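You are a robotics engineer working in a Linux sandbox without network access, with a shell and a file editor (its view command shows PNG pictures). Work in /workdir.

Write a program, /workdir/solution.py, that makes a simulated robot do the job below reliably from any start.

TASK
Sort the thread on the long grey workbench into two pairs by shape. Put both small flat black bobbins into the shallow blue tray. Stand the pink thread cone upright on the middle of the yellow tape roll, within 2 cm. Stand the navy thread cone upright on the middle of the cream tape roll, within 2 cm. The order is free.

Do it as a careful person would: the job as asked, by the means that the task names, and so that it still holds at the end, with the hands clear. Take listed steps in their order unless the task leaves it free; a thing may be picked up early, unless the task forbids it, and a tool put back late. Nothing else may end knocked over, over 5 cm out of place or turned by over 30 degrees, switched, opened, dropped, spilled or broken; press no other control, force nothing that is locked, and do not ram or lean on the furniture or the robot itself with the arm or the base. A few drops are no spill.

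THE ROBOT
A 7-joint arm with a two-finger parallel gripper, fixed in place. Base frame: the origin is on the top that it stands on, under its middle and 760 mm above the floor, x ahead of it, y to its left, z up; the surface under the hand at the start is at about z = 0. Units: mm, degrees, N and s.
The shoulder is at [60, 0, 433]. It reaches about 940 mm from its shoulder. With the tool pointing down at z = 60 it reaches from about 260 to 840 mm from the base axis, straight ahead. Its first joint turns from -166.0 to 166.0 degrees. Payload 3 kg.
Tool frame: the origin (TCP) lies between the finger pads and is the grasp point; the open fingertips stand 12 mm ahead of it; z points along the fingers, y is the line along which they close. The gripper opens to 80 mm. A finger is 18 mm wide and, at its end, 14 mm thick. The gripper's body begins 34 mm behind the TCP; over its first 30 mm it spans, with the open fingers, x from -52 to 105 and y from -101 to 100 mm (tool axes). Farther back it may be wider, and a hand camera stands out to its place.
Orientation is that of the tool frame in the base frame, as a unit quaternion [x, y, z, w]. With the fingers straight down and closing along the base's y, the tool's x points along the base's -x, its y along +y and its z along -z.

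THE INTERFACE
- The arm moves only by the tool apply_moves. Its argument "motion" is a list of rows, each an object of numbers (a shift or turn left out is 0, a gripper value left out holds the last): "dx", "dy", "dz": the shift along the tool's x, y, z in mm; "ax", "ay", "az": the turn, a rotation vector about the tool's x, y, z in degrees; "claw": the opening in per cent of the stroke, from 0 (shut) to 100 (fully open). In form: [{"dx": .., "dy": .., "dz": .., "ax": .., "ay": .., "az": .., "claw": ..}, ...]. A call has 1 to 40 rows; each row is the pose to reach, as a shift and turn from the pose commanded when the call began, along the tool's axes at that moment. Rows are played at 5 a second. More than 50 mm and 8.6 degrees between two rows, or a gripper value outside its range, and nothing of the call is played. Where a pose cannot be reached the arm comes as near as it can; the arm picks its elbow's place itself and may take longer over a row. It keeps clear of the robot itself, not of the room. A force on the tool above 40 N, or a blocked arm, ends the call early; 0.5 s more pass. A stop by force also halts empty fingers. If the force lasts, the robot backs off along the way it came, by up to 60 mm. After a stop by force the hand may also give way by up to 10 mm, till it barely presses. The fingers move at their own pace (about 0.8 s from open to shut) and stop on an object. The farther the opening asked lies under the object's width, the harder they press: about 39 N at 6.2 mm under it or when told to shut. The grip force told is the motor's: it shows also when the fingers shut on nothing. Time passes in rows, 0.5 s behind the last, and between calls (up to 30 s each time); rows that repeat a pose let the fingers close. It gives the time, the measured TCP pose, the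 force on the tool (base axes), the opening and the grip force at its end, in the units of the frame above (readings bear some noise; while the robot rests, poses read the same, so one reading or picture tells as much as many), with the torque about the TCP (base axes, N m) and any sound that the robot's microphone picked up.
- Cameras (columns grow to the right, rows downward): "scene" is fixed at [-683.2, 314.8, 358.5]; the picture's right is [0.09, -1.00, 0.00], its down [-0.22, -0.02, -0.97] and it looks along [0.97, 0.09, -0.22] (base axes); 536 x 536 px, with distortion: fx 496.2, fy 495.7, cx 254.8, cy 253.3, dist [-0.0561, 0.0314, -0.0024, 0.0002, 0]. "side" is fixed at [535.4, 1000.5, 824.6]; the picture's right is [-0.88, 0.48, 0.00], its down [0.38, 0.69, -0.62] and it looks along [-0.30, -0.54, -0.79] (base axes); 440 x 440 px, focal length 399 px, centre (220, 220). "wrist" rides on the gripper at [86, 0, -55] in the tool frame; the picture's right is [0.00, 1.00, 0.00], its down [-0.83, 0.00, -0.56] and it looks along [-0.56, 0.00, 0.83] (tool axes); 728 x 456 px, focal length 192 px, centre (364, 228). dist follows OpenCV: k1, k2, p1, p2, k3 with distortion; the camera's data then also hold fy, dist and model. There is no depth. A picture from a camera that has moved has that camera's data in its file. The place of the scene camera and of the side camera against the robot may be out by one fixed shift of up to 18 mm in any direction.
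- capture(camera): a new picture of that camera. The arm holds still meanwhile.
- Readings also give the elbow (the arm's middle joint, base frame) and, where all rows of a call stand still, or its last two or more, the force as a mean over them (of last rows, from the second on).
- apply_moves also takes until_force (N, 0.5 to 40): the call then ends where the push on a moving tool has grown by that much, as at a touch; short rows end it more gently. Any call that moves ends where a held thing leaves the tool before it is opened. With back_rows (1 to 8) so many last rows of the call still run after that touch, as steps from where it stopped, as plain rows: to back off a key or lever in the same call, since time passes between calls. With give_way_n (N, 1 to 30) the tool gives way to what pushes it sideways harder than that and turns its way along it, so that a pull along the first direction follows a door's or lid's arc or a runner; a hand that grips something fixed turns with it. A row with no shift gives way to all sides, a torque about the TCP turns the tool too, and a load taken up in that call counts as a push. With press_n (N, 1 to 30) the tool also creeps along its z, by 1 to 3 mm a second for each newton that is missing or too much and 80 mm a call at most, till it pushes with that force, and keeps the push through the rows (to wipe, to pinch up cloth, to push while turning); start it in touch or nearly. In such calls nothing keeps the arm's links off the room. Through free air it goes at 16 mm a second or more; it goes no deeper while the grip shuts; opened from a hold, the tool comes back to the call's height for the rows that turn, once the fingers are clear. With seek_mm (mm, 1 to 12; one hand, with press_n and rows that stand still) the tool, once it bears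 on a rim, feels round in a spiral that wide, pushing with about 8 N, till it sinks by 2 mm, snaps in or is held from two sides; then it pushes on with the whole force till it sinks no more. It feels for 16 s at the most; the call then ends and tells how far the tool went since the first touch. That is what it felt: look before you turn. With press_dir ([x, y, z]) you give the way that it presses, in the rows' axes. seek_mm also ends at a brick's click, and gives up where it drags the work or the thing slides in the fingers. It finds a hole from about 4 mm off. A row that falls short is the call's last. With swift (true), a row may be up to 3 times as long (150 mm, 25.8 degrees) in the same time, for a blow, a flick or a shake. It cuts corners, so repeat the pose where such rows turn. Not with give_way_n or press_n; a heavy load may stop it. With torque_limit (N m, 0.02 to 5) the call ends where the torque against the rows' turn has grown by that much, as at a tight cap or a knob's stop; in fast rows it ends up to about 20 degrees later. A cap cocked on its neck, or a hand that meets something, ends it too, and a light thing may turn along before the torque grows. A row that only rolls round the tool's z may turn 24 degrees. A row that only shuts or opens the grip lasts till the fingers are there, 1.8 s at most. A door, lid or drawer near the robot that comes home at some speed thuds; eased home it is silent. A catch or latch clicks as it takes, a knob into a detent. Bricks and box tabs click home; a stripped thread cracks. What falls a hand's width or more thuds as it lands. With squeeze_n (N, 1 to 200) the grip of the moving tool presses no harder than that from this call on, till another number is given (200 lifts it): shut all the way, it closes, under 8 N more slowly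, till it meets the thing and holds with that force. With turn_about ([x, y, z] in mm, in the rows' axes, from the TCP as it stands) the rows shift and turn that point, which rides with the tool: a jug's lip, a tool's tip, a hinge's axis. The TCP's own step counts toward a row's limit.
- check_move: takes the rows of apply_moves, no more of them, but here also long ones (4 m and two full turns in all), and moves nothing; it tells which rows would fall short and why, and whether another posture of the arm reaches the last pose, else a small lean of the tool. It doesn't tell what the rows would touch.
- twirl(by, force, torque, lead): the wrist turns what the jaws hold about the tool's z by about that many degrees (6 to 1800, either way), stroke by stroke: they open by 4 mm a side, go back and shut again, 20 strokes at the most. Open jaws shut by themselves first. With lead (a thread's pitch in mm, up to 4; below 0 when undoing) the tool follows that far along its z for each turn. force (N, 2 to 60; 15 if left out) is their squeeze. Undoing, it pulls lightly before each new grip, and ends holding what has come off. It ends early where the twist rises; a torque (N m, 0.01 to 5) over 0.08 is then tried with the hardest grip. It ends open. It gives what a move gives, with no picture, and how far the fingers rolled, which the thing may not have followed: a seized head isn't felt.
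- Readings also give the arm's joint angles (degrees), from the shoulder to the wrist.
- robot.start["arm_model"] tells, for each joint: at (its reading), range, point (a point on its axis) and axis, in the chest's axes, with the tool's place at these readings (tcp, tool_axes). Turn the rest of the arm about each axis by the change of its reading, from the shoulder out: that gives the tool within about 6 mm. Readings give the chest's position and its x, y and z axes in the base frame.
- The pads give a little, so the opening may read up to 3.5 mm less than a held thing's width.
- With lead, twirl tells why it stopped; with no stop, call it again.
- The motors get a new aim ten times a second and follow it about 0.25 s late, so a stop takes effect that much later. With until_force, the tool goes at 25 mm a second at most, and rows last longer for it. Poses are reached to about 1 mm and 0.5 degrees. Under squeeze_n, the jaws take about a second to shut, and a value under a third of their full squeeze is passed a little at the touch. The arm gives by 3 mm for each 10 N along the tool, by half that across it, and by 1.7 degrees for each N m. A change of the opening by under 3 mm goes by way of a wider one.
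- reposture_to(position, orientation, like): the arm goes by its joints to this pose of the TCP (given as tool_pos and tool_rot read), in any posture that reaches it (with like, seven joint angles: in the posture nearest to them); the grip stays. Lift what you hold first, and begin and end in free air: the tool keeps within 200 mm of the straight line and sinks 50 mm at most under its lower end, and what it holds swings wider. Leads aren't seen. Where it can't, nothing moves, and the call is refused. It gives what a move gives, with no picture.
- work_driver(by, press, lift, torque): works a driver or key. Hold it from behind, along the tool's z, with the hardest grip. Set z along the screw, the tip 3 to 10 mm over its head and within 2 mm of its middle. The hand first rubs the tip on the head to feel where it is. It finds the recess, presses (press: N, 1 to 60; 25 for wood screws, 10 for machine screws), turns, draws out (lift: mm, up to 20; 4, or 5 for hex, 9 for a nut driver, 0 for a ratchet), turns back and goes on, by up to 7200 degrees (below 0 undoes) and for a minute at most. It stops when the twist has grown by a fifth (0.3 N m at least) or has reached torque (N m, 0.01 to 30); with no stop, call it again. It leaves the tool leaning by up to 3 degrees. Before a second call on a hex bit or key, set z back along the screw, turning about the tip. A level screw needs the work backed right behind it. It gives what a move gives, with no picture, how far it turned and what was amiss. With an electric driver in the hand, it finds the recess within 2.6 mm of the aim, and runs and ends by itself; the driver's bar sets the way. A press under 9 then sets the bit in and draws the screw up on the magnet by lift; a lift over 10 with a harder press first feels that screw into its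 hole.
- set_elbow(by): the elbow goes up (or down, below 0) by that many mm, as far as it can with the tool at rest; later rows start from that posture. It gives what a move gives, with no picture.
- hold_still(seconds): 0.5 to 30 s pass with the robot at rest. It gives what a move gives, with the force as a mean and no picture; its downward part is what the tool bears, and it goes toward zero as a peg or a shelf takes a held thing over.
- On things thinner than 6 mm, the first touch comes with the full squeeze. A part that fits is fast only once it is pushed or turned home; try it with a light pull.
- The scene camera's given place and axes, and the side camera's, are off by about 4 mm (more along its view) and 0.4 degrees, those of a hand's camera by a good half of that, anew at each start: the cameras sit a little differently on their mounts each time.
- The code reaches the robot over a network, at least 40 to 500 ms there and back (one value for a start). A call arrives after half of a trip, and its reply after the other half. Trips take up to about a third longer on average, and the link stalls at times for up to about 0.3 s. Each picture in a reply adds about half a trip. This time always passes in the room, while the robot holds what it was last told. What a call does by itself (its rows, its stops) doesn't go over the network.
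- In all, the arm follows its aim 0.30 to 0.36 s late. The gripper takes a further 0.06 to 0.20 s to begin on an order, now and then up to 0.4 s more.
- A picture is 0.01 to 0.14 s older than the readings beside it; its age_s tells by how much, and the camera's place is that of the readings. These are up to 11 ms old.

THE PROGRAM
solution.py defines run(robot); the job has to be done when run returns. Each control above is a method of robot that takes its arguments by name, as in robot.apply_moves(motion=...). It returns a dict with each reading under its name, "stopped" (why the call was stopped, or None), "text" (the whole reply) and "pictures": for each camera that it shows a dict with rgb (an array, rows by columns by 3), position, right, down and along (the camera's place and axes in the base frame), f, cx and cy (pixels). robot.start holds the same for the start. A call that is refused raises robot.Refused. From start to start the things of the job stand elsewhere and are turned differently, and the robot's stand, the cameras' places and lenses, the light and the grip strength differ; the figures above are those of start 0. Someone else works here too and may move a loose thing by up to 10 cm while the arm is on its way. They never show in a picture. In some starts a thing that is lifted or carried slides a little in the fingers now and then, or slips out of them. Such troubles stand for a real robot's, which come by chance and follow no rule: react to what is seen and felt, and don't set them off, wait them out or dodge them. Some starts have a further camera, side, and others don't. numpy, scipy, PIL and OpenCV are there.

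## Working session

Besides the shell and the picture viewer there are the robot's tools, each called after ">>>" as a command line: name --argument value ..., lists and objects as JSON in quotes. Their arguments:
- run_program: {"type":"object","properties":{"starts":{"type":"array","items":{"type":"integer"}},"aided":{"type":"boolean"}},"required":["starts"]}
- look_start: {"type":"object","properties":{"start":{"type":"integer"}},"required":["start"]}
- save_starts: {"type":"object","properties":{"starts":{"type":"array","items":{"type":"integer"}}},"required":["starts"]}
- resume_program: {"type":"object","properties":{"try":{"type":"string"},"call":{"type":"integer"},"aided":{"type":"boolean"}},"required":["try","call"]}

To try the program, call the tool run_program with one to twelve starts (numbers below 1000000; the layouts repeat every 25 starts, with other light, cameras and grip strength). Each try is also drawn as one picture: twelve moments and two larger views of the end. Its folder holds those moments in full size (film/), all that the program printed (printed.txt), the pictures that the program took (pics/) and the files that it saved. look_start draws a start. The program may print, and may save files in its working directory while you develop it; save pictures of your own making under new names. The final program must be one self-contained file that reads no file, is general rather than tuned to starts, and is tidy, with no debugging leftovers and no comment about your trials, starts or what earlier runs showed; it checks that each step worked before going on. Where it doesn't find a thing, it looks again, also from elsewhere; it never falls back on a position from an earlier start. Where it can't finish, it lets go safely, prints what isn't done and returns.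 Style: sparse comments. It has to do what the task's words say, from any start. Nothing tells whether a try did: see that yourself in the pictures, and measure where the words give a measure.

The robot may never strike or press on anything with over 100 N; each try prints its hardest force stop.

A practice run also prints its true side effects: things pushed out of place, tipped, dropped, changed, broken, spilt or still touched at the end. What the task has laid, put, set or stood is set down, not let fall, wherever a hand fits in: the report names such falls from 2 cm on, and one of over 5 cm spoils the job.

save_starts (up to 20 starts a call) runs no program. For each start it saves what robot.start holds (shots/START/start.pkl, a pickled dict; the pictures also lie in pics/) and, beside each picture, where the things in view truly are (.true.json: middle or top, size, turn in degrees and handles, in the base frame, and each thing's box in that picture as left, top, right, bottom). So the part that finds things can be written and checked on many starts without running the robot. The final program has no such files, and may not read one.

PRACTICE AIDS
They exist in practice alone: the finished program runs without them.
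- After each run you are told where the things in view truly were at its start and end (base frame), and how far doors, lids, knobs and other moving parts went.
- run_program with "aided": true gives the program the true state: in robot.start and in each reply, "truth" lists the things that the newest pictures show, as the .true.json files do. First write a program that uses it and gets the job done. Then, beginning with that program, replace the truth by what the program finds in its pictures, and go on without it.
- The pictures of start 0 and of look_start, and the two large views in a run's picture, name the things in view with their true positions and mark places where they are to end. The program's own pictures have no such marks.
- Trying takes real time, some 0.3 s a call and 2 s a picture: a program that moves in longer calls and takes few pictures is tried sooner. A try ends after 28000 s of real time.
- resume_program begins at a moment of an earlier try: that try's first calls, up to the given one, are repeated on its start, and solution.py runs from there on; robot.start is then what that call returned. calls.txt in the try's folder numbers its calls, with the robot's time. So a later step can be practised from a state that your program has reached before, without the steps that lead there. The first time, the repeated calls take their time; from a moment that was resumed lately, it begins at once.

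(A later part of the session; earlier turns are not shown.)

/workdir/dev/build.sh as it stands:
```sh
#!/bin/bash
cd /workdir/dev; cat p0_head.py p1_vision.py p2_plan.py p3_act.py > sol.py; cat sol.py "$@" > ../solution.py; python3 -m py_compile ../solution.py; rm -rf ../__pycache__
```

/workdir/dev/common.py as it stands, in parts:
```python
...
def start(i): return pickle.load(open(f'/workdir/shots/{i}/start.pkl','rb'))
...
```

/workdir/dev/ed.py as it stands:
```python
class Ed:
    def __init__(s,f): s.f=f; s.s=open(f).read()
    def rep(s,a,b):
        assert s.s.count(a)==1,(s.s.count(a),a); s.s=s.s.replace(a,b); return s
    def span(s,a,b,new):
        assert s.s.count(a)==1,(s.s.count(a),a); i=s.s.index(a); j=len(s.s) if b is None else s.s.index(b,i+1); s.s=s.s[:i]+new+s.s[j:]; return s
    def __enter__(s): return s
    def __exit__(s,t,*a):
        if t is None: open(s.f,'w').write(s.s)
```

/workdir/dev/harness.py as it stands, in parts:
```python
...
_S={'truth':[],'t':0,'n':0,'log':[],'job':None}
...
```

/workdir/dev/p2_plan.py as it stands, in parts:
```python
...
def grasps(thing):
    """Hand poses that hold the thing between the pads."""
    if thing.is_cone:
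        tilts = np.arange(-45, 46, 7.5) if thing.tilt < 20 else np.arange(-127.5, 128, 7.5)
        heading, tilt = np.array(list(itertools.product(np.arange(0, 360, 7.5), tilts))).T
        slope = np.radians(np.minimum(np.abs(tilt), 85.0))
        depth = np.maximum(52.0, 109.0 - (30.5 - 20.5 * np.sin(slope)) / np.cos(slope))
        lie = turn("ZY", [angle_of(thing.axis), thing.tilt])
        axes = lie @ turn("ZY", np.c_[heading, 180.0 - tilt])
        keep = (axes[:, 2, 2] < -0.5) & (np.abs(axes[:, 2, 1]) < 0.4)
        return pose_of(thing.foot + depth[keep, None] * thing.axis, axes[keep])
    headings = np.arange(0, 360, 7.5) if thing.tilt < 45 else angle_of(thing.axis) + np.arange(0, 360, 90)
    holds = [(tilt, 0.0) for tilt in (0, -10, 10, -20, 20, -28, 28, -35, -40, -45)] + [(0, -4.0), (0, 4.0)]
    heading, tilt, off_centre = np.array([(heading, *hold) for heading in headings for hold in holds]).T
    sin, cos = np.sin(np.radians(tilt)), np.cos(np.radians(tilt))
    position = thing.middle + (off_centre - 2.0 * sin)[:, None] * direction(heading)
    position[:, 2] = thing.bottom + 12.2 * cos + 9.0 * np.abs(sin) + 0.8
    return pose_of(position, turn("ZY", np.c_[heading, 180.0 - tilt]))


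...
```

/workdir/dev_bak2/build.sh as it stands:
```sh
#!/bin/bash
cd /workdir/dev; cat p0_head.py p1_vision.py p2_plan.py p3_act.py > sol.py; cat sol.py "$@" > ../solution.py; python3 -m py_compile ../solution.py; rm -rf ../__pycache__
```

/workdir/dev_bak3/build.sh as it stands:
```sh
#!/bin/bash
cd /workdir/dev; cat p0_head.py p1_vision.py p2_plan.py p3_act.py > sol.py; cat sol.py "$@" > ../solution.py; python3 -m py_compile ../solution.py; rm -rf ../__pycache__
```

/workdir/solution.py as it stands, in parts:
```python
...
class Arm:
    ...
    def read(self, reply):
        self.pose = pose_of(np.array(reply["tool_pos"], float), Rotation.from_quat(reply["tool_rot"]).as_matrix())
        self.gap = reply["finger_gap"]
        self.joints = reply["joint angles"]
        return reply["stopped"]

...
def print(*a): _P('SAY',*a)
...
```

>>> run_program --starts '[47,61]' --aided true

```text
start 47: the program ran to its end; ended at 796 s after 389 calls; force stops 0; side effects: none; picture: runs/032_start47/film.png
truly, at the start (base frame, mm): full bobbin middle [672.0, 63.0, 5.0], turned -21.0 degrees; bobbin tray top [567.0, -220.0, 2.0], turned -17.0 degrees; full bobbin middle [255.0, -57.0, 5.0], turned -7.0 degrees; pink thread cone middle [681.0, 142.0, 55.0], turned -102.0 degrees; yellow tape roll middle [929.0, -84.0, 7.0], turned 89.0 degrees; navy thread cone middle [316.0, -198.0, 55.0], turned 141.0 degrees; masking tape roll middle [173.0, -215.0, 23.0], turned -64.0 degrees; bobbin tray middle [567.0, -220.0, 8.0], turned -17.0 degrees; thread spool middle [590.0, -50.0, 22.0], turned 180.0 degrees
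truly, at the end (base frame, mm): full bobbin middle [554.0, -207.0, 15.0], turned 59.0 degrees; bobbin tray top [567.0, -220.0, 2.0], turned -17.0 degrees; full bobbin middle [569.0, -208.0, 9.0], turned -50.0 degrees; pink thread cone middle [939.0, -93.0, 68.0], turned 170.0 degrees; yellow tape roll middle [937.0, -93.0, 7.0], turned 91.0 degrees; navy thread cone middle [173.0, -215.0, 99.0], turned 95.0 degrees; masking tape roll middle [173.0, -215.0, 23.0], turned -64.0 degrees; thread spool middle [590.0, -50.0, 22.0], turned 180.0 degrees; bobbin tray middle [567.0, -220.0, 8.0], turned -17.0 degrees

start 61: the program ran to its end; ended at 329 s after 233 calls; force stops 0; side effects: none; picture: runs/032_start61/film.png
truly, at the start (base frame, mm): full bobbin middle [554.0, -145.0, 5.0], turned 79.0 degrees; bobbin tray top [500.0, -408.0, 2.0], turned 180.0 degrees; full bobbin middle [445.0, -222.0, 5.0], turned -148.0 degrees; pink thread cone middle [767.0, -181.0, 55.0], turned -12.0 degrees; yellow tape roll middle [812.0, -286.0, 7.0], turned 79.0 degrees; navy thread cone middle [421.0, -123.0, 55.0], turned -173.0 degrees; masking tape roll middle [143.0, -300.0, 23.0], turned -114.0 degrees; thread spool middle [500.0, -258.0, 22.0], turned 180.0 degrees; bobbin tray middle [500.0, -408.0, 8.0], turned 180.0 degrees
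truly, at the end (base frame, mm): full bobbin middle [530.0, -408.0, 9.0], turned 91.0 degrees; bobbin tray top [500.0, -407.0, 2.0], turned -180.0 degrees; full bobbin middle [481.0, -401.0, 9.0], turned 164.0 degrees; pink thread cone middle [816.0, -299.0, 68.0], turned -19.0 degrees; yellow tape roll middle [815.0, -298.0, 7.0], turned 80.0 degrees; navy thread cone middle [142.0, -300.0, 99.0], turned 92.0 degrees; masking tape roll middle [143.0, -300.0, 23.0], turned -114.0 degrees; bobbin tray middle [500.0, -407.0, 8.0], turned -180.0 degrees; thread spool middle [500.0, -258.0, 22.0], turned 180.0 degrees
```

```bash
cd /workdir/runs; cut -c1-170 032_start47/out.txt | head -44; echo ...; grep -v ' look z' 032_start47/out.txt | cut -c1-170 | tail -32; echo; cut -c1-170 031_start62/out.txt | sed -n 14,58p
```

```text
[8 7s] mount [ 3.5 -1.6 -6.7] tint [-6.4 -6.1]
[22 37s] survey cr 1.3 | pi 0.8 | na 1.1 | tr 0.9 | sp 0.1 | fi 1.7 | se 0.2 | ye 2.0 missing [] open 4
[26 48s] approach first bobbin tray [255.4 -58.4  15.8  15.    0.  -28. ] roll 32 clear 22.0 [ 19   1 -31 172 -20  34  -7]
[27 48s]   look z152  firs[255 -57   5] e[-0.   0.1] 
[29 52s]   look z95  firs[255 -57   5] e[-0.1  0.2] 
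[31 55s]   look z46  firs[255 -57   5] e[0.2 0.3] 
[33 60s] pick True [256.6 -55.5  15.8  14.9  -0.2 -28. ] 19.7
[35 66s] STOP stopped in row 25: the held thing left the tool; the commanded pose is now the measured on [541.0, -174.2, 59.7] [0.2, 0.7, -0.4] 0.0
[35 66s] SAY Looking again: stopped in row 25: the held thing left the tool; the commanded pose is now the measured one
[36 68s] let_go
[52 94s] survey ye 0.6 | cr 1.1 | pi 0.6 | na 0.6 | tr 0.6 | sp 0.5 | fi 1.4 | se 0.7 missing [] open 4
[55 103s] approach first bobbin tray [ 543.4 -135.4   13.    75.     0.     0. ] roll 91 clear 28.7 [ -5  24  -8 136  10  20 -98]
[56 103s]   look z149  firs[ 542 -133    5] e[-0.8  1. ] 
[58 107s]   look z95  firs[ 543 -133    5] e[-0.4  0.9] 
[60 110s]   look z43  firs[ 542 -133    5] e[-0.6  1. ] 
[63 116s] pick True [ 542.6 -133.3   12.4   74.9    0.     0.3] 20.7
[65 119s] carry [ 570.4 -206.6   16.4   75.     0.     0.3] roll 97 20.7 [ -16   45   -4  120   12   16 -105]
[66 119s]   look z46  tray[ 565 -220    8] e[-1.6  0.2] 
[68 124s]   sink True dz 0.3
[69 124s]   look z17  tray[ 566 -220    8] e[-0.9  0. ] 
[74 131s]   look z200  firs[ 568 -207    9] tilt0.3 e[-0.9  1. ] 
[77 138s] approach pink cone yellow roll [680.5 141.6  86.3  52.5   0.   37.5] roll 40 clear 66.4 [ -21   44   37  115   65    3 -115]
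[78 138s]   look z150  pink[680 142  55] e[-0.8 -0.2] 
[80 140s]   look z139  pink[680 142  55] e[-0.8 -0.4] 
[82 144s]   look z86  pink[680 142  55] e[-0.8 -0.1] 
[83 147s] pick True [680.  140.6  86.4  52.3  -0.2  37.5] 44.4
[90 158s] SAY inject slide 41.3 [899.1 -56.8 119.9  -0.5  -0.4  37.6]
[95 163s] carry [927.8 -83.1 116.7  -7.5  -0.2  37.5] roll -2 41.3 [ 10  81 -28  49  47  19 -19]
[95 163s] carry [927.8 -83.1 116.7  -7.5  -0.2  37.5] roll -2 41.3 [ 10  81 -28  49  47  19 -19]
[96 163s]   look z137  yell[936 -94   7] e[-0.7 -0.5] held pink[922 -84  86] tilt4.6 e[-0.6 -0.2] T5 gap 41.3 miss [-10.3   7.   17.6] true [-14.   9.]
[96 163s] SAY Looking again: there is no way to set the pink cone down
[102 171s] carry [ 759.6 -120.4  104.7    0.     1.6   33.4] roll 10 40.6 [-12  51  10  97  72  -2 -80]
[104 175s]   sink True dz 3.7
[107 180s] let_go
[110 186s] reposture [-26.5, -8.7, -5.7, 137.0, 2.2, 71.3, 7.8]
[120 197s] survey ye 0.5 | cr 0.8 | pi 0.9 | na 0.6 | tr 0.9 | sp 0.4 | fi 0.7 | se 0.5 missing [] open 3
[123 205s] approach second bobbin tray [671.7  62.6  13.    7.5   0.    0. ] roll 2 clear 47.0 [ -3  37   9 111 -10  33   5]
[124 205s]   look z150  seco[672  63   5] e[ 0.2 -0.5] 
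[126 209s]   look z93  seco[673  63   5] e[ 0.5 -0.3] 
[128 213s]   look z44  seco[672  63   5] e[ 0.3 -0.3] 
[130 217s] pick True [672.7  63.2  12.5   7.5  -0.1  -0.2] 20.8
[132 224s] SAY inject drop second bobbin 29
[134 227s] SAY Looking again: injected
[134 227s] let_go
...
[104 175s]   sink True dz 3.7
[107 180s] let_go
[110 186s] reposture [-26.5, -8.7, -5.7, 137.0, 2.2, 71.3, 7.8]
[120 197s] survey ye 0.5 | cr 0.8 | pi 0.9 | na 0.6 | tr 0.9 | sp 0.4 | fi 0.7 | se 0.5 missing [] open 3
[123 205s] approach second bobbin tray [671.7  62.6  13.    7.5   0.    0. ] roll 2 clear 47.0 [ -3  37   9 111 -10  33   5]
[130 217s] pick True [672.7  63.2  12.5   7.5  -0.1  -0.2] 20.8
[132 224s] SAY inject drop second bobbin 29
[134 227s] SAY Looking again: injected
[134 227s] let_go
[183 335s] survey ye 0.8 | cr 0.8 | pi 1.2 | na 0.5 | tr 1.5 | sp 1.0 | fi 1.8 missing ['second bobbin'] open 3
[186 347s] approach pink cone yellow roll [ 751.8 -117.8   90.    24.8   -0.    45. ] roll 34 clear 53.6 [ -25   46   19  100   91   15 -128]
[190 354s] pick True [ 749.9 -119.8   90.5   25.1    0.2   45.1] 46.9
[197 362s] carry [935.8 -92.9 100.8  -7.5   0.3  45.1] roll -1 46.9 [  8  90 -28  39  56  12 -24]
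[200 367s]   sink True dz 0.9
[203 372s]   sink True dz 0.7
[207 375s]   alone True pink[939 -93  69] tilt2.5 e[-0.3  0. ]
[213 386s] approach navy cone cream roll [ 316.1 -198.5   84.5  -37.5    0.   -22.5] roll 0 clear 66.8 [ 29  26 -59 151  36  45 -26]
[220 396s] pick True [ 315.3 -198.9   85.7  -37.7   -0.2  -22.6] 47.8
[222 399s] SAY inject drop navy cone 19
[224 403s] SAY Looking again: injected
[224 403s] let_go
[228 412s] reposture [-25.1, -8.5, -5.3, 136.8, 2.6, 71.6, 7.9]
[271 512s] survey ye 0.3 | cr 0.8 | pi 2.1 | na 5.0 | tr 1.2 | sp 1.0 | fi 1.8 missing ['second bobbin'] open 1
[317 645s] survey ye 0.3 | cr 1.0 | pi 2.0 | navy[ 177 -215   96] tilt12.0 e[-1.2 -1.4] T12 | tr 1.4 | sp 0.7 | fi 1.3 missing ['second bobbin'] open 2
[320 657s] approach navy cone cream roll [ 170.3 -215.7  126.5  -34.2    7.2  -20.5] roll 29 clear 59.0 [-39  -8 -25 170 -12  40 -19]
[324 664s] pick True [ 173.4 -215.5  127.1  -34.1    7.5  -20.4] 44.9
[333 673s] carry [ 173.9 -215.9  131.2  -60.     0.2  -29.9] roll 2 44.9 [-35   8 -25 162   5  41  -5]
[336 678s]   sink True dz 0.6
[340 682s]   alone True navy[ 172 -216   99] tilt0.3 e[-0.5 -0.6]
[389 796s] survey ye 0.3 | cr 1.1 | pi 2.1 | na 0.6 | tr 1.4 | sp 1.0 | fi 1.5 missing ['second bobbin'] open 1
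[389 796s] SAY Not done: the second bobbin is not seen in the tray.
[389 796s] real 1262 cpu 208

[44 56s]   look z132  yell[258 117   7] e[1.3 0.4] held pink[258 117  68] tilt0.4 e[0.3 0.2] gap 41.5 miss [ 0.4 -0.2 -0.4] true [1. 0.]
[47 59s]   alone True pink[258 117  68] tilt0.2 e[0.4 0.2]
[51 63s]   look z199  pink[259 117  68] tilt0.2 e[0.7 0.4] 
[54 68s] approach first bobbin tray [239.2 294.5  13.   75.    0.    0. ] roll 16 clear 47.0 [ 33  11  19 163 -25   8   2]
[55 68s]   look z151  firs[239 295   5] e[-0.1  1.1] 
[57 72s]   look z95  firs[239 295   5] e[-0.4  1.1] 
[59 75s]   look z43  firs[335 311   5] e[-0.6  1.5] 
[64 82s] approach first bobbin tray [335.4 310.5  13.   22.5   0.    0. ] roll -26 clear 47.0 [ 28  16  16 152 -20  13  41]
[65 82s]   look z151  firs[337 310   5] e[0.7 0.9] 
[67 86s]   look z94  firs[336 310   5] e[0.2 1. ] 
[69 89s]   look z44  firs[336 310   5] e[0.3 1. ] 
[71 93s] pick True [336.  309.6  12.5  22.5   0.2  -0.1] 21.0
[73 97s] SAY inject drop first bobbin 42
[75 100s] SAY Looking again: injected
[75 100s] let_go
[91 122s] survey ye 1.3 | cr 1.3 | pi 1.3 | na 2.4 | tr 1.2 | sp 2.3 | fi 1.4 | se 2.2 missing [] open 3
[94 128s] approach first bobbin tray [392.4 334.4  13.   45.    0.    0. ] roll -0 clear 28.4 [  5  27  34 140 -41  23  30]
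[95 128s]   look z149  firs[392 335   5] e[0.6 1.3] 
[97 132s]   look z95  firs[392 335   5] e[0.7 1.2] 
[99 135s]   look z44  firs[391 335   5] e[0.3 0.6] 
[101 139s] STOP stopped in row 1: the force on the tool passed its limit at 40 N (the readings are from af [391.0, 335.5, 12.5] [0.0, 0.2, -0.7] 26.5
[102 141s] SAY Looking again: the fingers missed the first bobbin
[102 141s] let_go
[118 164s] survey ye 1.3 | cr 1.0 | pi 1.0 | na 2.1 | tr 1.3 | sp 2.3 | fi 1.3 | se 2.1 missing [] open 3
[121 170s] approach first bobbin tray [391.7 335.1  13.   45.    0.    0. ] roll -0 clear 29.5 [  1  28  37 139 -44  24  31]
[122 170s]   look z150  firs[391 336   5] e[0.2 1.7] 
[124 174s]   look z94  firs[391 335   5] e[0.1 1.4] 
[126 177s]   look z43  firs[391 335   5] e[-0.1  1.2] 
[128 181s] pick True [390.4 335.4  13.4  45.    0.1   0.1] 19.5
[130 186s] carry [468.  280.4  17.4 120.    0.1   0.1] roll 85 19.4 [ -5  49  31 125 -66  25 -40]
[131 186s]   look z45  tray[476 269   8] e[-0.4  0.1] 
[133 190s]   sink True dz 2.9
[134 190s]   look z20  tray[475 269   8] e[-0.6 -0. ] 
[139 195s]   look z200  firs[467 282   9] tilt0.2 e[-1.3  1.3] 
[142 201s] approach second bobbin tray [440.6  10.4  13.   15.    0.    0. ] roll 13 clear 47.0 [-29  15  24 156 -31  12   9]
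[143 201s]   look z150  seco[440  10   5] e[1.  0.6] 
[145 204s]   look z96  seco[440   9   5] e[1.2 0.4] 
[147 208s]   look z43  seco[440   9   5] e[0.9 0.2] 
[149 212s] pick True [440.6   8.8  12.8  15.2  -0.5   0.2] 20.8
[151 216s] SAY inject drop second bobbin 32
[153 219s] SAY Looking again: injected
[153 219s] let_go
[160 232s] reposture [18.5, -8.6, -4.1, 136.9, 2.6, 71.5, 7.6]
[207 323s] reposture [27.9, 5.2, -10.3, 137.1, -20.0, 51.3, -41.0]
[211 327s] survey ye 1.3 | cr 1.4 | pi 1.4 | na 2.0 | tr 1.3 | sp 2.2 | fi 2.7 missing ['second bobbin'] open 2
```

```bash
cd /workdir/runs; sed -n 98,104p 031_start62/calls.txt | cut -c1-420; grep -l 'passed its limit' */out.txt; grep -h 'passed its limit' */out.txt | cut -c1-190; grep -h 'pick True' 0{18,19,20,30,31}*/out.txt | awk '{gsub(/[\[\]]/," "); if ($7<14.2) print $7}' | sort -n | uniq -c | tr '\n' ';'
```

```text
98 134.8 s apply_moves
99 134.9 s capture
100 137.8 s apply_moves
101 139.0 s apply_moves
102 140.7 s apply_moves
103 142.4 s apply_moves
104 143.6 s apply_moves
009_start5/out.txt
031_start62/out.txt
[160 294s] STOP stopped in row 1: the force on the tool passed its limit at 40 N (the readings are from af [747.5, 472.8, 17.2] [-0.1, -0.2, -0.6] 0.0
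[101 139s] STOP stopped in row 1: the force on the tool passed its limit at 40 N (the readings are from af [391.0, 335.5, 12.5] [0.0, 0.2, -0.7] 26.5
      2 12.3;      9 12.4;     12 12.5;      8 12.6;      3 12.7;      5 12.8;      6 12.9;      6 13.;      5 13.1;      4 13.2;      4 13.3;      5 13.4;      4 13.5;      1 13.6;      2 13.7;      4 13.8;      3 13.9;      1 14.;      1 14.1;
```

```bash
cd /workdir/dev; python3 - <<'E'
from ed import Ed
with Ed('p2_plan.py') as e:
    e.rep('12.2 * cos + 9.0 * np.abs(sin) + 0.8','12.2 * cos + 9.0 * np.abs(sin) + 1.4')
E
./build.sh; cd /workdir; awk 'length>120' solution.py; wc solution.py; python3 - <<'E'
import ast,re,collections
s=open('/workdir/solution.py').read(); t=ast.parse(s)
cnt=collections.Counter(re.findall(r'[A-Za-z_]\w*',s))
for n in ast.walk(t):
    if isinstance(n,(ast.FunctionDef,ast.ClassDef)) and cnt[n.name]<2: print('unused',n.name)
    if isinstance(n,(ast.Import,ast.ImportFrom)):
        for a in n.names:
            if cnt[a.asname or a.name]<2: print('unused import',a.name)
    if isinstance(n,ast.FunctionDef):
        st={x.id for x in ast.walk(n) if isinstance(x,ast.Name) and isinstance(x.ctx,ast.Store)}|{a.arg for a in n.args.args}
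        ld={x.id for x in ast.walk(n) if isinstance(x,ast.Name) and isinstance(x.ctx,ast.Load)}
        if st-ld-{'_','self','cls'}: print(n.name,st-ld-{'_','self','cls'})
for n in t.body:
    if isinstance(n,ast.Assign):
        for x in ast.walk(n.targets[0]):
            if isinstance(x,ast.Name) and cnt[x.id]<2: print('unused const',x.id)
E
grep -n 'open(\|truth\|pickle\|print(' solution.py; grep -n '#' solution.py; md5sum solution.py; cp -r dev dev_bak4
```

```text
 1558  8665 73545 solution.py
outlines {'eye'}
1546:                print(f"Looking again: {trouble}")
1556:        print(f"Not done: the {name} is not seen {place}.")
1558:        print("Done: both bobbins lie in the tray and both cones stand on their rolls.")
19:# Outlines of the round things as (radius, height) rings.
31:TAPER = 0.19  # width that a cone loses for each mm of height
39:# The way out from behind the stand's post: hand places with headings, then joint angles.
46:# Geometry
198:# Seeing
463:        # On its edge, a bobbin shows its black thread between glinting flanges.
698:# Planning. A hand pose is (x, y, z, heading, lean, tilt): the wrist camera looks along the heading,
699:# the tilt turns the fingers toward it, and the lean turns them about it.
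985:# Acting
1128:        # Wherever a cone that has slid would push something, the grip is checked before each step.
1198:        # New things are fitted twice, the second time knowing what covers them.
1394:        # The foot spans the hole only just, so it tips in unless it is well centred.
198ec41cf1238e160d91c6b488a4dfc1  solution.py
```

>>> run_program --starts '[300,301,302,303,304,305,306,307,308,309,310,311]'

```text
start 300: the program ran to its end; ended at 183 s after 124 calls; force stops 0; side effects: none; picture: runs/033_start300/film.png
truly, at the start (base frame, mm): full bobbin middle [21.0, 339.0, 5.0], turned 129.0 degrees; bobbin tray top [383.0, 654.0, 2.0], turned 125.0 degrees; full bobbin middle [300.0, 628.0, 5.0], turned 0.0 degrees; pink thread cone middle [244.0, 503.0, 55.0], turned -88.0 degrees; yellow tape roll middle [183.0, 362.0, 7.0], turned 4.0 degrees; navy thread cone middle [541.0, 696.0, 55.0], turned -110.0 degrees; masking tape roll middle [349.0, 824.0, 23.0], turned 45.0 degrees; thread spool middle [335.0, 584.0, 22.0], turned 45.0 degrees; bobbin tray middle [383.0, 654.0, 8.0], turned 125.0 degrees
truly, at the end (base frame, mm): full bobbin middle [369.0, 647.0, 9.0], turned 24.0 degrees; bobbin tray top [383.0, 655.0, 2.0], turned 125.0 degrees; full bobbin middle [394.0, 662.0, 9.0], turned -97.0 degrees; pink thread cone middle [183.0, 363.0, 68.0], turned -90.0 degrees; yellow tape roll middle [183.0, 362.0, 7.0], turned 3.0 degrees; navy thread cone middle [349.0, 825.0, 99.0], turned -95.0 degrees; masking tape roll middle [350.0, 825.0, 23.0], turned 45.0 degrees; thread spool middle [335.0, 584.0, 22.0], turned 45.0 degrees; bobbin tray middle [383.0, 655.0, 8.0], turned 125.0 degrees
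Done: both bobbins lie in the tray and both cones stand on their rolls.

start 301: the program ran to its end; ended at 213 s after 140 calls; force stops 0; side effects: none; picture: runs/033_start301/film.png
truly, at the start (base frame, mm): full bobbin middle [379.0, 110.0, 5.0], turned -82.0 degrees; bobbin tray top [414.0, 551.0, 2.0], turned 43.0 degrees; full bobbin middle [571.0, 361.0, 5.0], turned 99.0 degrees; pink thread cone middle [588.0, 250.0, 55.0], turned -89.0 degrees; yellow tape roll middle [281.0, 397.0, 7.0], turned 47.0 degrees; navy thread cone middle [632.0, 609.0, 55.0], turned 3.0 degrees; masking tape roll middle [667.0, 428.0, 23.0], turned -99.0 degrees; thread spool middle [464.0, 322.0, 22.0], turned 45.0 degrees
truly, at the end (base frame, mm): full bobbin middle [424.0, 542.0, 9.0], turned 21.0 degrees; bobbin tray top [414.0, 551.0, 2.0], turned 43.0 degrees; full bobbin middle [405.0, 562.0, 9.0], turned -147.0 degrees; pink thread cone middle [280.0, 397.0, 68.0], turned -52.0 degrees; yellow tape roll middle [281.0, 397.0, 7.0], turned 47.0 degrees; navy thread cone middle [665.0, 427.0, 99.0], turned -4.0 degrees; masking tape roll middle [667.0, 428.0, 23.0], turned -99.0 degrees; thread spool middle [464.0, 322.0, 22.0], turned 45.0 degrees; bobbin tray middle [414.0, 551.0, 8.0], turned 43.0 degrees
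Done: both bobbins lie in the tray and both cones stand on their rolls.

start 302: the program ran to its end; ended at 213 s after 138 calls; force stops 0; side effects: none; picture: runs/033_start302/film.png
truly, at the start (base frame, mm): full bobbin middle [325.0, 35.0, 5.0], turned 39.0 degrees; bobbin tray top [432.0, 422.0, 2.0], turned 31.0 degrees; full bobbin middle [556.0, 446.0, 5.0], turned 75.0 degrees; pink thread cone middle [526.0, 223.0, 55.0], turned 173.0 degrees; yellow tape roll middle [307.0, 187.0, 7.0], turned 6.0 degrees; navy thread cone middle [649.0, 369.0, 55.0], turned -100.0 degrees; masking tape roll middle [610.0, 688.0, 23.0], turned 121.0 degrees
truly, at the end (base frame, mm): full bobbin middle [440.0, 410.0, 9.0], turned 155.0 degrees; bobbin tray top [433.0, 423.0, 2.0], turned 31.0 degrees; full bobbin middle [426.0, 435.0, 9.0], turned 98.0 degrees; pink thread cone middle [308.0, 188.0, 68.0], turned -180.0 degrees; yellow tape roll middle [307.0, 187.0, 7.0], turned 6.0 degrees; navy thread cone middle [610.0, 688.0, 99.0], turned -108.0 degrees; masking tape roll middle [610.0, 688.0, 23.0], turned 121.0 degrees; thread spool middle [520.0, 379.0, 22.0], turned 45.0 degrees; bobbin tray middle [433.0, 423.0, 8.0], turned 31.0 degrees
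Done: both bobbins lie in the tray and both cones stand on their rolls.

start 303: the program ran to its end; ended at 236 s after 182 calls; force stops 0; side effects: none; picture: runs/033_start303/film.png
truly, at the start (base frame, mm): full bobbin middle [321.0, -11.0, 5.0], turned 9.0 degrees; bobbin tray top [507.0, 236.0, 2.0], turned -3.0 degrees; full bobbin middle [483.0, 171.0, 5.0], turned 96.0 degrees; pink thread cone middle [621.0, 58.0, 55.0], turned 107.0 degrees; yellow tape roll middle [111.0, 299.0, 7.0], turned -48.0 degrees; navy thread cone middle [929.0, 6.0, 55.0], turned -124.0 degrees; masking tape roll middle [665.0, 274.0, 23.0], turned -166.0 degrees; bobbin tray middle [507.0, 236.0, 8.0], turned -3.0 degrees
truly, at the end (base frame, mm): full bobbin middle [511.0, 248.0, 9.0], turned 91.0 degrees; bobbin tray top [509.0, 237.0, 2.0], turned -3.0 degrees; full bobbin middle [509.0, 221.0, 9.0], turned 104.0 degrees; pink thread cone middle [111.0, 301.0, 68.0], turned -125.0 degrees; yellow tape roll middle [111.0, 299.0, 7.0], turned -48.0 degrees; navy thread cone middle [665.0, 275.0, 99.0], turned -129.0 degrees; masking tape roll middle [665.0, 274.0, 23.0], turned -166.0 degrees; thread spool middle [524.0, 100.0, 22.0], turned 0.0 degrees; bobbin tray middle [509.0, 237.0, 8.0], turned -3.0 degrees
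Looking again: stopped in row 22: the held thing left the tool; the commanded pose is now the measured one
Done: both bobbins lie in the tray and both cones stand on their rolls.

start 304: the program ran to its end; ended at 192 s after 122 calls; force stops 0; side effects: none; picture: runs/033_start304/film.png
truly, at the start (base frame, mm): full bobbin middle [269.0, -147.0, 5.0], turned -86.0 degrees; bobbin tray top [555.0, -22.0, 2.0], turned 163.0 degrees; full bobbin middle [598.0, -100.0, 5.0], turned 16.0 degrees; pink thread cone middle [621.0, -257.0, 55.0], turned 132.0 degrees; yellow tape roll middle [358.0, 117.0, 7.0], turned -90.0 degrees; navy thread cone middle [899.0, -29.0, 55.0], turned -5.0 degrees; masking tape roll middle [797.0, -190.0, 23.0], turned -33.0 degrees; thread spool middle [550.0, -194.0, 22.0], turned 0.0 degrees
truly, at the end (base frame, mm): full bobbin middle [562.0, -7.0, 9.0], turned 34.0 degrees; bobbin tray top [556.0, -22.0, 2.0], turned 163.0 degrees; full bobbin middle [551.0, -34.0, 9.0], turned -5.0 degrees; pink thread cone middle [359.0, 117.0, 68.0], turned 170.0 degrees; yellow tape roll middle [358.0, 117.0, 7.0], turned -90.0 degrees; navy thread cone middle [796.0, -189.0, 99.0], turned -13.0 degrees; masking tape roll middle [797.0, -190.0, 23.0], turned -33.0 degrees; thread spool middle [550.0, -194.0, 22.0], turned 0.0 degrees; bobbin tray middle [556.0, -22.0, 8.0], turned 163.0 degrees
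Done: both bobbins lie in the tray and both cones stand on their rolls.

start 305: the program ran to its end; ended at 187 s after 138 calls; force stops 1, the hardest at 40 N; side effects: none; picture: runs/033_start305/film.png
truly, at the start (base frame, mm): full bobbin middle [306.0, 234.0, 5.0], turned -83.0 degrees; bobbin tray top [515.0, 680.0, 2.0], turned -53.0 degrees; full bobbin middle [753.0, 477.0, 5.0], turned 67.0 degrees; pink thread cone middle [485.0, 371.0, 55.0], turned 101.0 degrees; yellow tape roll middle [412.0, 289.0, 7.0], turned 145.0 degrees; navy thread cone middle [618.0, 496.0, 55.0], turned -121.0 degrees; masking tape roll middle [697.0, 563.0, 23.0], turned 123.0 degrees
truly, at the end (base frame, mm): full bobbin middle [507.0, 671.0, 9.0], turned 54.0 degrees; bobbin tray top [515.0, 679.0, 2.0], turned -53.0 degrees; full bobbin middle [526.0, 689.0, 9.0], turned 53.0 degrees; pink thread cone middle [413.0, 290.0, 68.0], turned 102.0 degrees; yellow tape roll middle [412.0, 289.0, 7.0], turned 145.0 degrees; navy thread cone middle [697.0, 562.0, 99.0], turned -121.0 degrees; masking tape roll middle [697.0, 563.0, 23.0], turned 123.0 degrees; thread spool middle [541.0, 470.0, 22.0], turned 45.0 degrees; bobbin tray middle [515.0, 679.0, 8.0], turned -53.0 degrees
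Done: both bobbins lie in the tray and both cones stand on their rolls.

start 306: the program ran to its end; ended at 205 s after 148 calls; force stops 0; side effects: none; picture: runs/033_start306/film.png
truly, at the start (base frame, mm): full bobbin middle [131.0, 724.0, 5.0], turned 64.0 degrees; bobbin tray top [397.0, 500.0, 2.0], turned -90.0 degrees; full bobbin middle [268.0, 216.0, 5.0], turned 1.0 degrees; pink thread cone middle [300.0, 797.0, 55.0], turned -142.0 degrees; yellow tape roll middle [281.0, 638.0, 7.0], turned 153.0 degrees; navy thread cone middle [146.0, 308.0, 55.0], turned -161.0 degrees; masking tape roll middle [407.0, 320.0, 23.0], turned -90.0 degrees; bobbin tray middle [397.0, 500.0, 8.0], turned -90.0 degrees; thread spool middle [247.0, 500.0, 22.0], turned -90.0 degrees
truly, at the end (base frame, mm): full bobbin middle [412.0, 498.0, 9.0], turned -22.0 degrees; bobbin tray top [397.0, 501.0, 2.0], turned -90.0 degrees; full bobbin middle [382.0, 498.0, 9.0], turned -79.0 degrees; pink thread cone middle [282.0, 640.0, 68.0], turned -142.0 degrees; yellow tape roll middle [281.0, 638.0, 7.0], turned 153.0 degrees; navy thread cone middle [408.0, 320.0, 99.0], turned 176.0 degrees; masking tape roll middle [407.0, 320.0, 23.0], turned -90.0 degrees; bobbin tray middle [397.0, 501.0, 8.0], turned -90.0 degrees; thread spool middle [247.0, 500.0, 22.0], turned -90.0 degrees
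Looking again: stopped in row 13: the held thing left the tool; the commanded pose is now the measured one
Done: both bobbins lie in the tray and both cones stand on their rolls.

start 307: the program ran to its end; ended at 289 s after 194 calls; force stops 0; side effects: none; picture: runs/033_start307/film.png
truly, at the start (base frame, mm): full bobbin middle [251.0, 399.0, 5.0], turned 57.0 degrees; bobbin tray top [469.0, 190.0, 2.0], turned 144.0 degrees; full bobbin middle [681.0, 412.0, 5.0], turned 157.0 degrees; pink thread cone middle [339.0, 102.0, 55.0], turned -130.0 degrees; yellow tape roll middle [344.0, 351.0, 7.0], turned 131.0 degrees; navy thread cone middle [592.0, 282.0, 55.0], turned 89.0 degrees; masking tape roll middle [552.0, 655.0, 23.0], turned -30.0 degrees; thread spool middle [420.0, 279.0, 22.0], turned 45.0 degrees
truly, at the end (base frame, mm): full bobbin middle [463.0, 177.0, 9.0], turned 35.0 degrees; bobbin tray top [469.0, 190.0, 2.0], turned 144.0 degrees; full bobbin middle [479.0, 201.0, 9.0], turned 141.0 degrees; pink thread cone middle [345.0, 351.0, 68.0], turned -112.0 degrees; yellow tape roll middle [344.0, 351.0, 7.0], turned 131.0 degrees; navy thread cone middle [553.0, 655.0, 99.0], turned 114.0 degrees; masking tape roll middle [552.0, 655.0, 23.0], turned -30.0 degrees; thread spool middle [420.0, 279.0, 22.0], turned 45.0 degrees; bobbin tray middle [469.0, 190.0, 8.0], turned 144.0 degrees
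Looking again: stopped in row 11: the held thing left the tool; the commanded pose is now the measured one
Looking again: stopped in row 18: the held thing left the tool; the commanded pose is now the measured one
Done: both bobbins lie in the tray and both cones stand on their rolls.

start 308: the program ran to its end; ended at 268 s after 163 calls; force stops 0; side effects: none; picture: runs/033_start308/film.png
truly, at the start (base frame, mm): full bobbin middle [580.0, 20.0, 5.0], turned 116.0 degrees; bobbin tray top [399.0, -54.0, 2.0], turned -139.0 degrees; full bobbin middle [280.0, 206.0, 5.0], turned -82.0 degrees; pink thread cone middle [785.0, 138.0, 55.0], turned 40.0 degrees; yellow tape roll middle [826.0, -85.0, 7.0], turned -6.0 degrees; navy thread cone middle [249.0, 296.0, 55.0], turned 91.0 degrees; masking tape roll middle [494.0, 82.0, 23.0], turned -63.0 degrees; thread spool middle [500.0, 274.0, 22.0], turned 180.0 degrees
truly, at the end (base frame, mm): full bobbin middle [390.0, -44.0, 9.0], turned 66.0 degrees; bobbin tray top [399.0, -54.0, 2.0], turned -139.0 degrees; full bobbin middle [408.0, -65.0, 9.0], turned -144.0 degrees; pink thread cone middle [826.0, -85.0, 68.0], turned 32.0 degrees; yellow tape roll middle [826.0, -85.0, 7.0], turned -6.0 degrees; navy thread cone middle [494.0, 82.0, 99.0], turned 46.0 degrees; masking tape roll middle [494.0, 82.0, 23.0], turned -63.0 degrees; bobbin tray middle [399.0, -54.0, 8.0], turned -139.0 degrees
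Looking again: stopped in row 8: the held thing left the tool; the commanded pose is now the measured one
Done: both bobbins lie in the tray and both cones stand on their rolls.

start 309: the program ran to its end; ended at 239 s after 153 calls; force stops 0; side effects: none; picture: runs/033_start309/film.png
truly, at the start (base frame, mm): full bobbin middle [600.0, 324.0, 5.0], turned -89.0 degrees; bobbin tray top [734.0, 185.0, 2.0], turned -135.0 degrees; full bobbin middle [520.0, 272.0, 5.0], turned 77.0 degrees; pink thread cone middle [551.0, 484.0, 55.0], turned -121.0 degrees; yellow tape roll middle [759.0, 427.0, 7.0], turned 139.0 degrees; navy thread cone middle [431.0, 203.0, 55.0], turned -161.0 degrees; masking tape roll middle [566.0, 153.0, 23.0], turned -109.0 degrees; thread spool middle [628.0, 291.0, 22.0], turned -135.0 degrees; bobbin tray middle [734.0, 185.0, 8.0], turned -135.0 degrees
truly, at the end (base frame, mm): full bobbin middle [744.0, 175.0, 9.0], turned 159.0 degrees; bobbin tray top [734.0, 185.0, 2.0], turned -135.0 degrees; full bobbin middle [724.0, 196.0, 9.0], turned 69.0 degrees; pink thread cone middle [761.0, 429.0, 68.0], turned -128.0 degrees; yellow tape roll middle [760.0, 428.0, 7.0], turned 139.0 degrees; navy thread cone middle [566.0, 152.0, 99.0], turned -169.0 degrees; masking tape roll middle [566.0, 153.0, 23.0], turned -109.0 degrees; bobbin tray middle [734.0, 185.0, 8.0], turned -135.0 degrees; thread spool middle [628.0, 291.0, 22.0], turned -135.0 degrees
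Looking again: stopped in row 14: the held thing left the tool; the commanded pose is now the measured one
Done: both bobbins lie in the tray and both cones stand on their rolls.

start 310: the program ran to its end; ended at 218 s after 161 calls; force stops 0; side effects: none; picture: runs/033_start310/film.png
truly, at the start (base frame, mm): full bobbin middle [460.0, 588.0, 5.0], turned 69.0 degrees; bobbin tray top [461.0, 184.0, 2.0], turned 84.0 degrees; full bobbin middle [338.0, 426.0, 5.0], turned -146.0 degrees; pink thread cone middle [674.0, 594.0, 55.0], turned -21.0 degrees; yellow tape roll middle [735.0, 487.0, 7.0], turned 137.0 degrees; navy thread cone middle [274.0, 117.0, 55.0], turned -100.0 degrees; masking tape roll middle [366.0, 9.0, 23.0], turned -27.0 degrees; bobbin tray middle [461.0, 184.0, 8.0], turned 84.0 degrees; thread spool middle [492.0, 351.0, 22.0], turned -135.0 degrees
truly, at the end (base frame, mm): full bobbin middle [474.0, 180.0, 9.0], turned 22.0 degrees; bobbin tray top [461.0, 182.0, 2.0], turned 85.0 degrees; full bobbin middle [448.0, 185.0, 9.0], turned -173.0 degrees; pink thread cone middle [736.0, 487.0, 68.0], turned -30.0 degrees; yellow tape roll middle [736.0, 487.0, 7.0], turned 137.0 degrees; navy thread cone middle [366.0, 9.0, 99.0], turned -122.0 degrees; masking tape roll middle [366.0, 9.0, 23.0], turned -27.0 degrees; thread spool middle [492.0, 351.0, 22.0], turned -135.0 degrees; bobbin tray middle [461.0, 182.0, 8.0], turned 85.0 degrees
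Looking again: stopped in row 7: the held thing left the tool; the commanded pose is now the measured one
Done: both bobbins lie in the tray and both cones stand on their rolls.

start 311: the program ran to its end; ended at 178 s after 122 calls; force stops 0; side effects: none; picture: runs/033_start311/film.png
truly, at the start (base frame, mm): full bobbin middle [554.0, -145.0, 5.0], turned 79.0 degrees; bobbin tray top [500.0, -408.0, 2.0], turned 180.0 degrees; full bobbin middle [445.0, -222.0, 5.0], turned -148.0 degrees; pink thread cone middle [767.0, -181.0, 55.0], turned -12.0 degrees; yellow tape roll middle [812.0, -286.0, 7.0], turned 79.0 degrees; navy thread cone middle [421.0, -123.0, 55.0], turned -173.0 degrees; masking tape roll middle [143.0, -300.0, 23.0], turned -114.0 degrees; bobbin tray middle [500.0, -408.0, 8.0], turned 180.0 degrees; thread spool middle [500.0, -258.0, 22.0], turned 180.0 degrees
truly, at the end (base frame, mm): full bobbin middle [498.0, -395.0, 9.0], turned -41.0 degrees; bobbin tray top [499.0, -408.0, 2.0], turned 180.0 degrees; full bobbin middle [498.0, -423.0, 9.0], turned 159.0 degrees; pink thread cone middle [814.0, -288.0, 68.0], turned -12.0 degrees; yellow tape roll middle [812.0, -286.0, 7.0], turned 79.0 degrees; navy thread cone middle [143.0, -300.0, 99.0], turned 142.0 degrees; masking tape roll middle [143.0, -300.0, 23.0], turned -114.0 degrees; bobbin tray middle [499.0, -408.0, 8.0], turned 180.0 degrees; thread spool middle [500.0, -258.0, 22.0], turned 180.0 degrees
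Done: both bobbins lie in the tray and both cones stand on their rolls.
```

```bash
cd /workdir/runs; ls 033_start303 033_start303/pics | head -80 | tr '\n' ' '; echo; cat 033_start305/printed.txt; grep -v 'apply_moves$\|capture$\|check_move$' 033_start305/calls.txt | head
```

```text
033_start303: calls.txt film film.png pics printed.txt solution.py  033_start303/pics: 000_scene.json 000_scene.png 000_side.json 000_side.png 000_wrist.json 000_wrist.png 001_scene.json 001_scene.png 002_side.json 002_side.png 005_wrist.json 005_wrist.png 009_wrist.json 009_wrist.png 013_wrist.json 013_wrist.png 017_wrist.json 017_wrist.png 022_wrist.json 022_wrist.png 025_wrist.json 025_wrist.png 027_wrist.json 027_wrist.png 033_wrist.json 033_wrist.png 037_wrist.json 037_wrist.png 043_wrist.json 043_wrist.png 048_wrist.json 048_wrist.png 050_wrist.json 050_wrist.png 053_wrist.json 053_wrist.png 056_wrist.json 056_wrist.png 060_wrist.json 060_wrist.png 062_wrist.json 062_wrist.png 065_wrist.json 065_wrist.png 071_wrist.json 071_wrist.png 074_wrist.json 074_wrist.png 080_wrist.json 080_wrist.png 086_wrist.json 086_wrist.png 088_wrist.json 088_wrist.png 101_wrist.json 101_wrist.png 104_wrist.json 104_wrist.png 107_wrist.json 107_wrist.png 111_wrist.json 111_wrist.png 114_wrist.json 114_wrist.png 127_wrist.json 127_wrist.png 135_wrist.json 135_wrist.png 144_wrist.json 144_wrist.png 153_wrist.json 
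Done: both bobbins lie in the tray and both cones stand on their rolls.
61 87.9 s hold_still
94 122.2 s hold_still
128 177.9 s reposture_to
```

View /workdir/runs/033_start307/film.png

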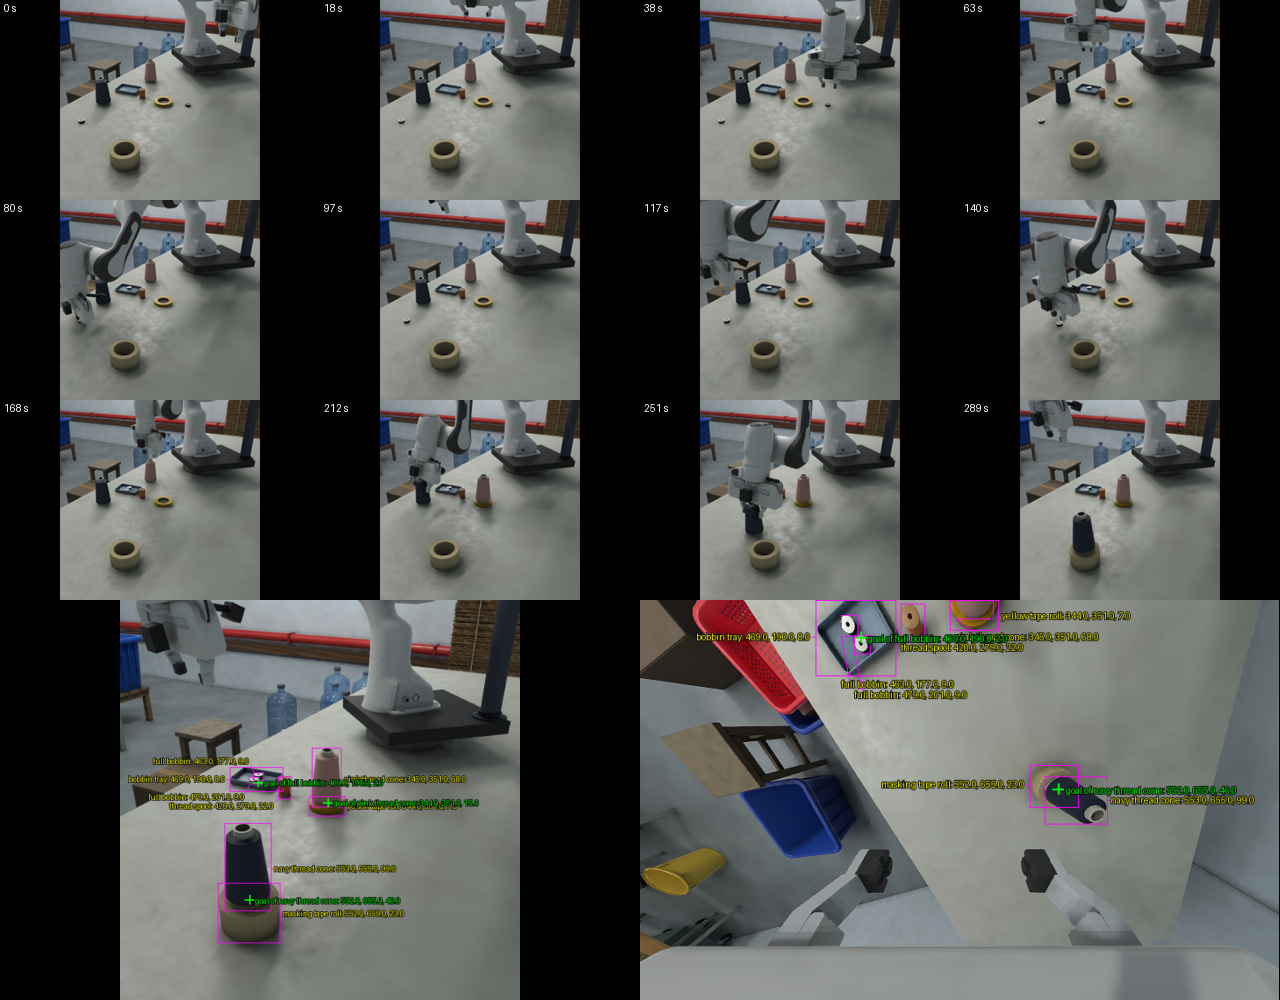

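```bash
cd /workdir/dev; cp ../solution.py /workdir/final_v1.py; cat > x_low.py <<'E'
_grasps=grasps
def grasps(thing):
    g=_grasps(thing)
    if not thing.is_cone and _S.get('low',1): g[:,2]-=0.6
    return g
def prelude(r):
    t=[x for x in r.start['truth'] if x['name']=='navy thread cone']
    _S['low']=not(t and abs(t[0]['centre'][0]-618)<3)
E
./build.sh harness.py x_low.py
```

```text
(no output)
```

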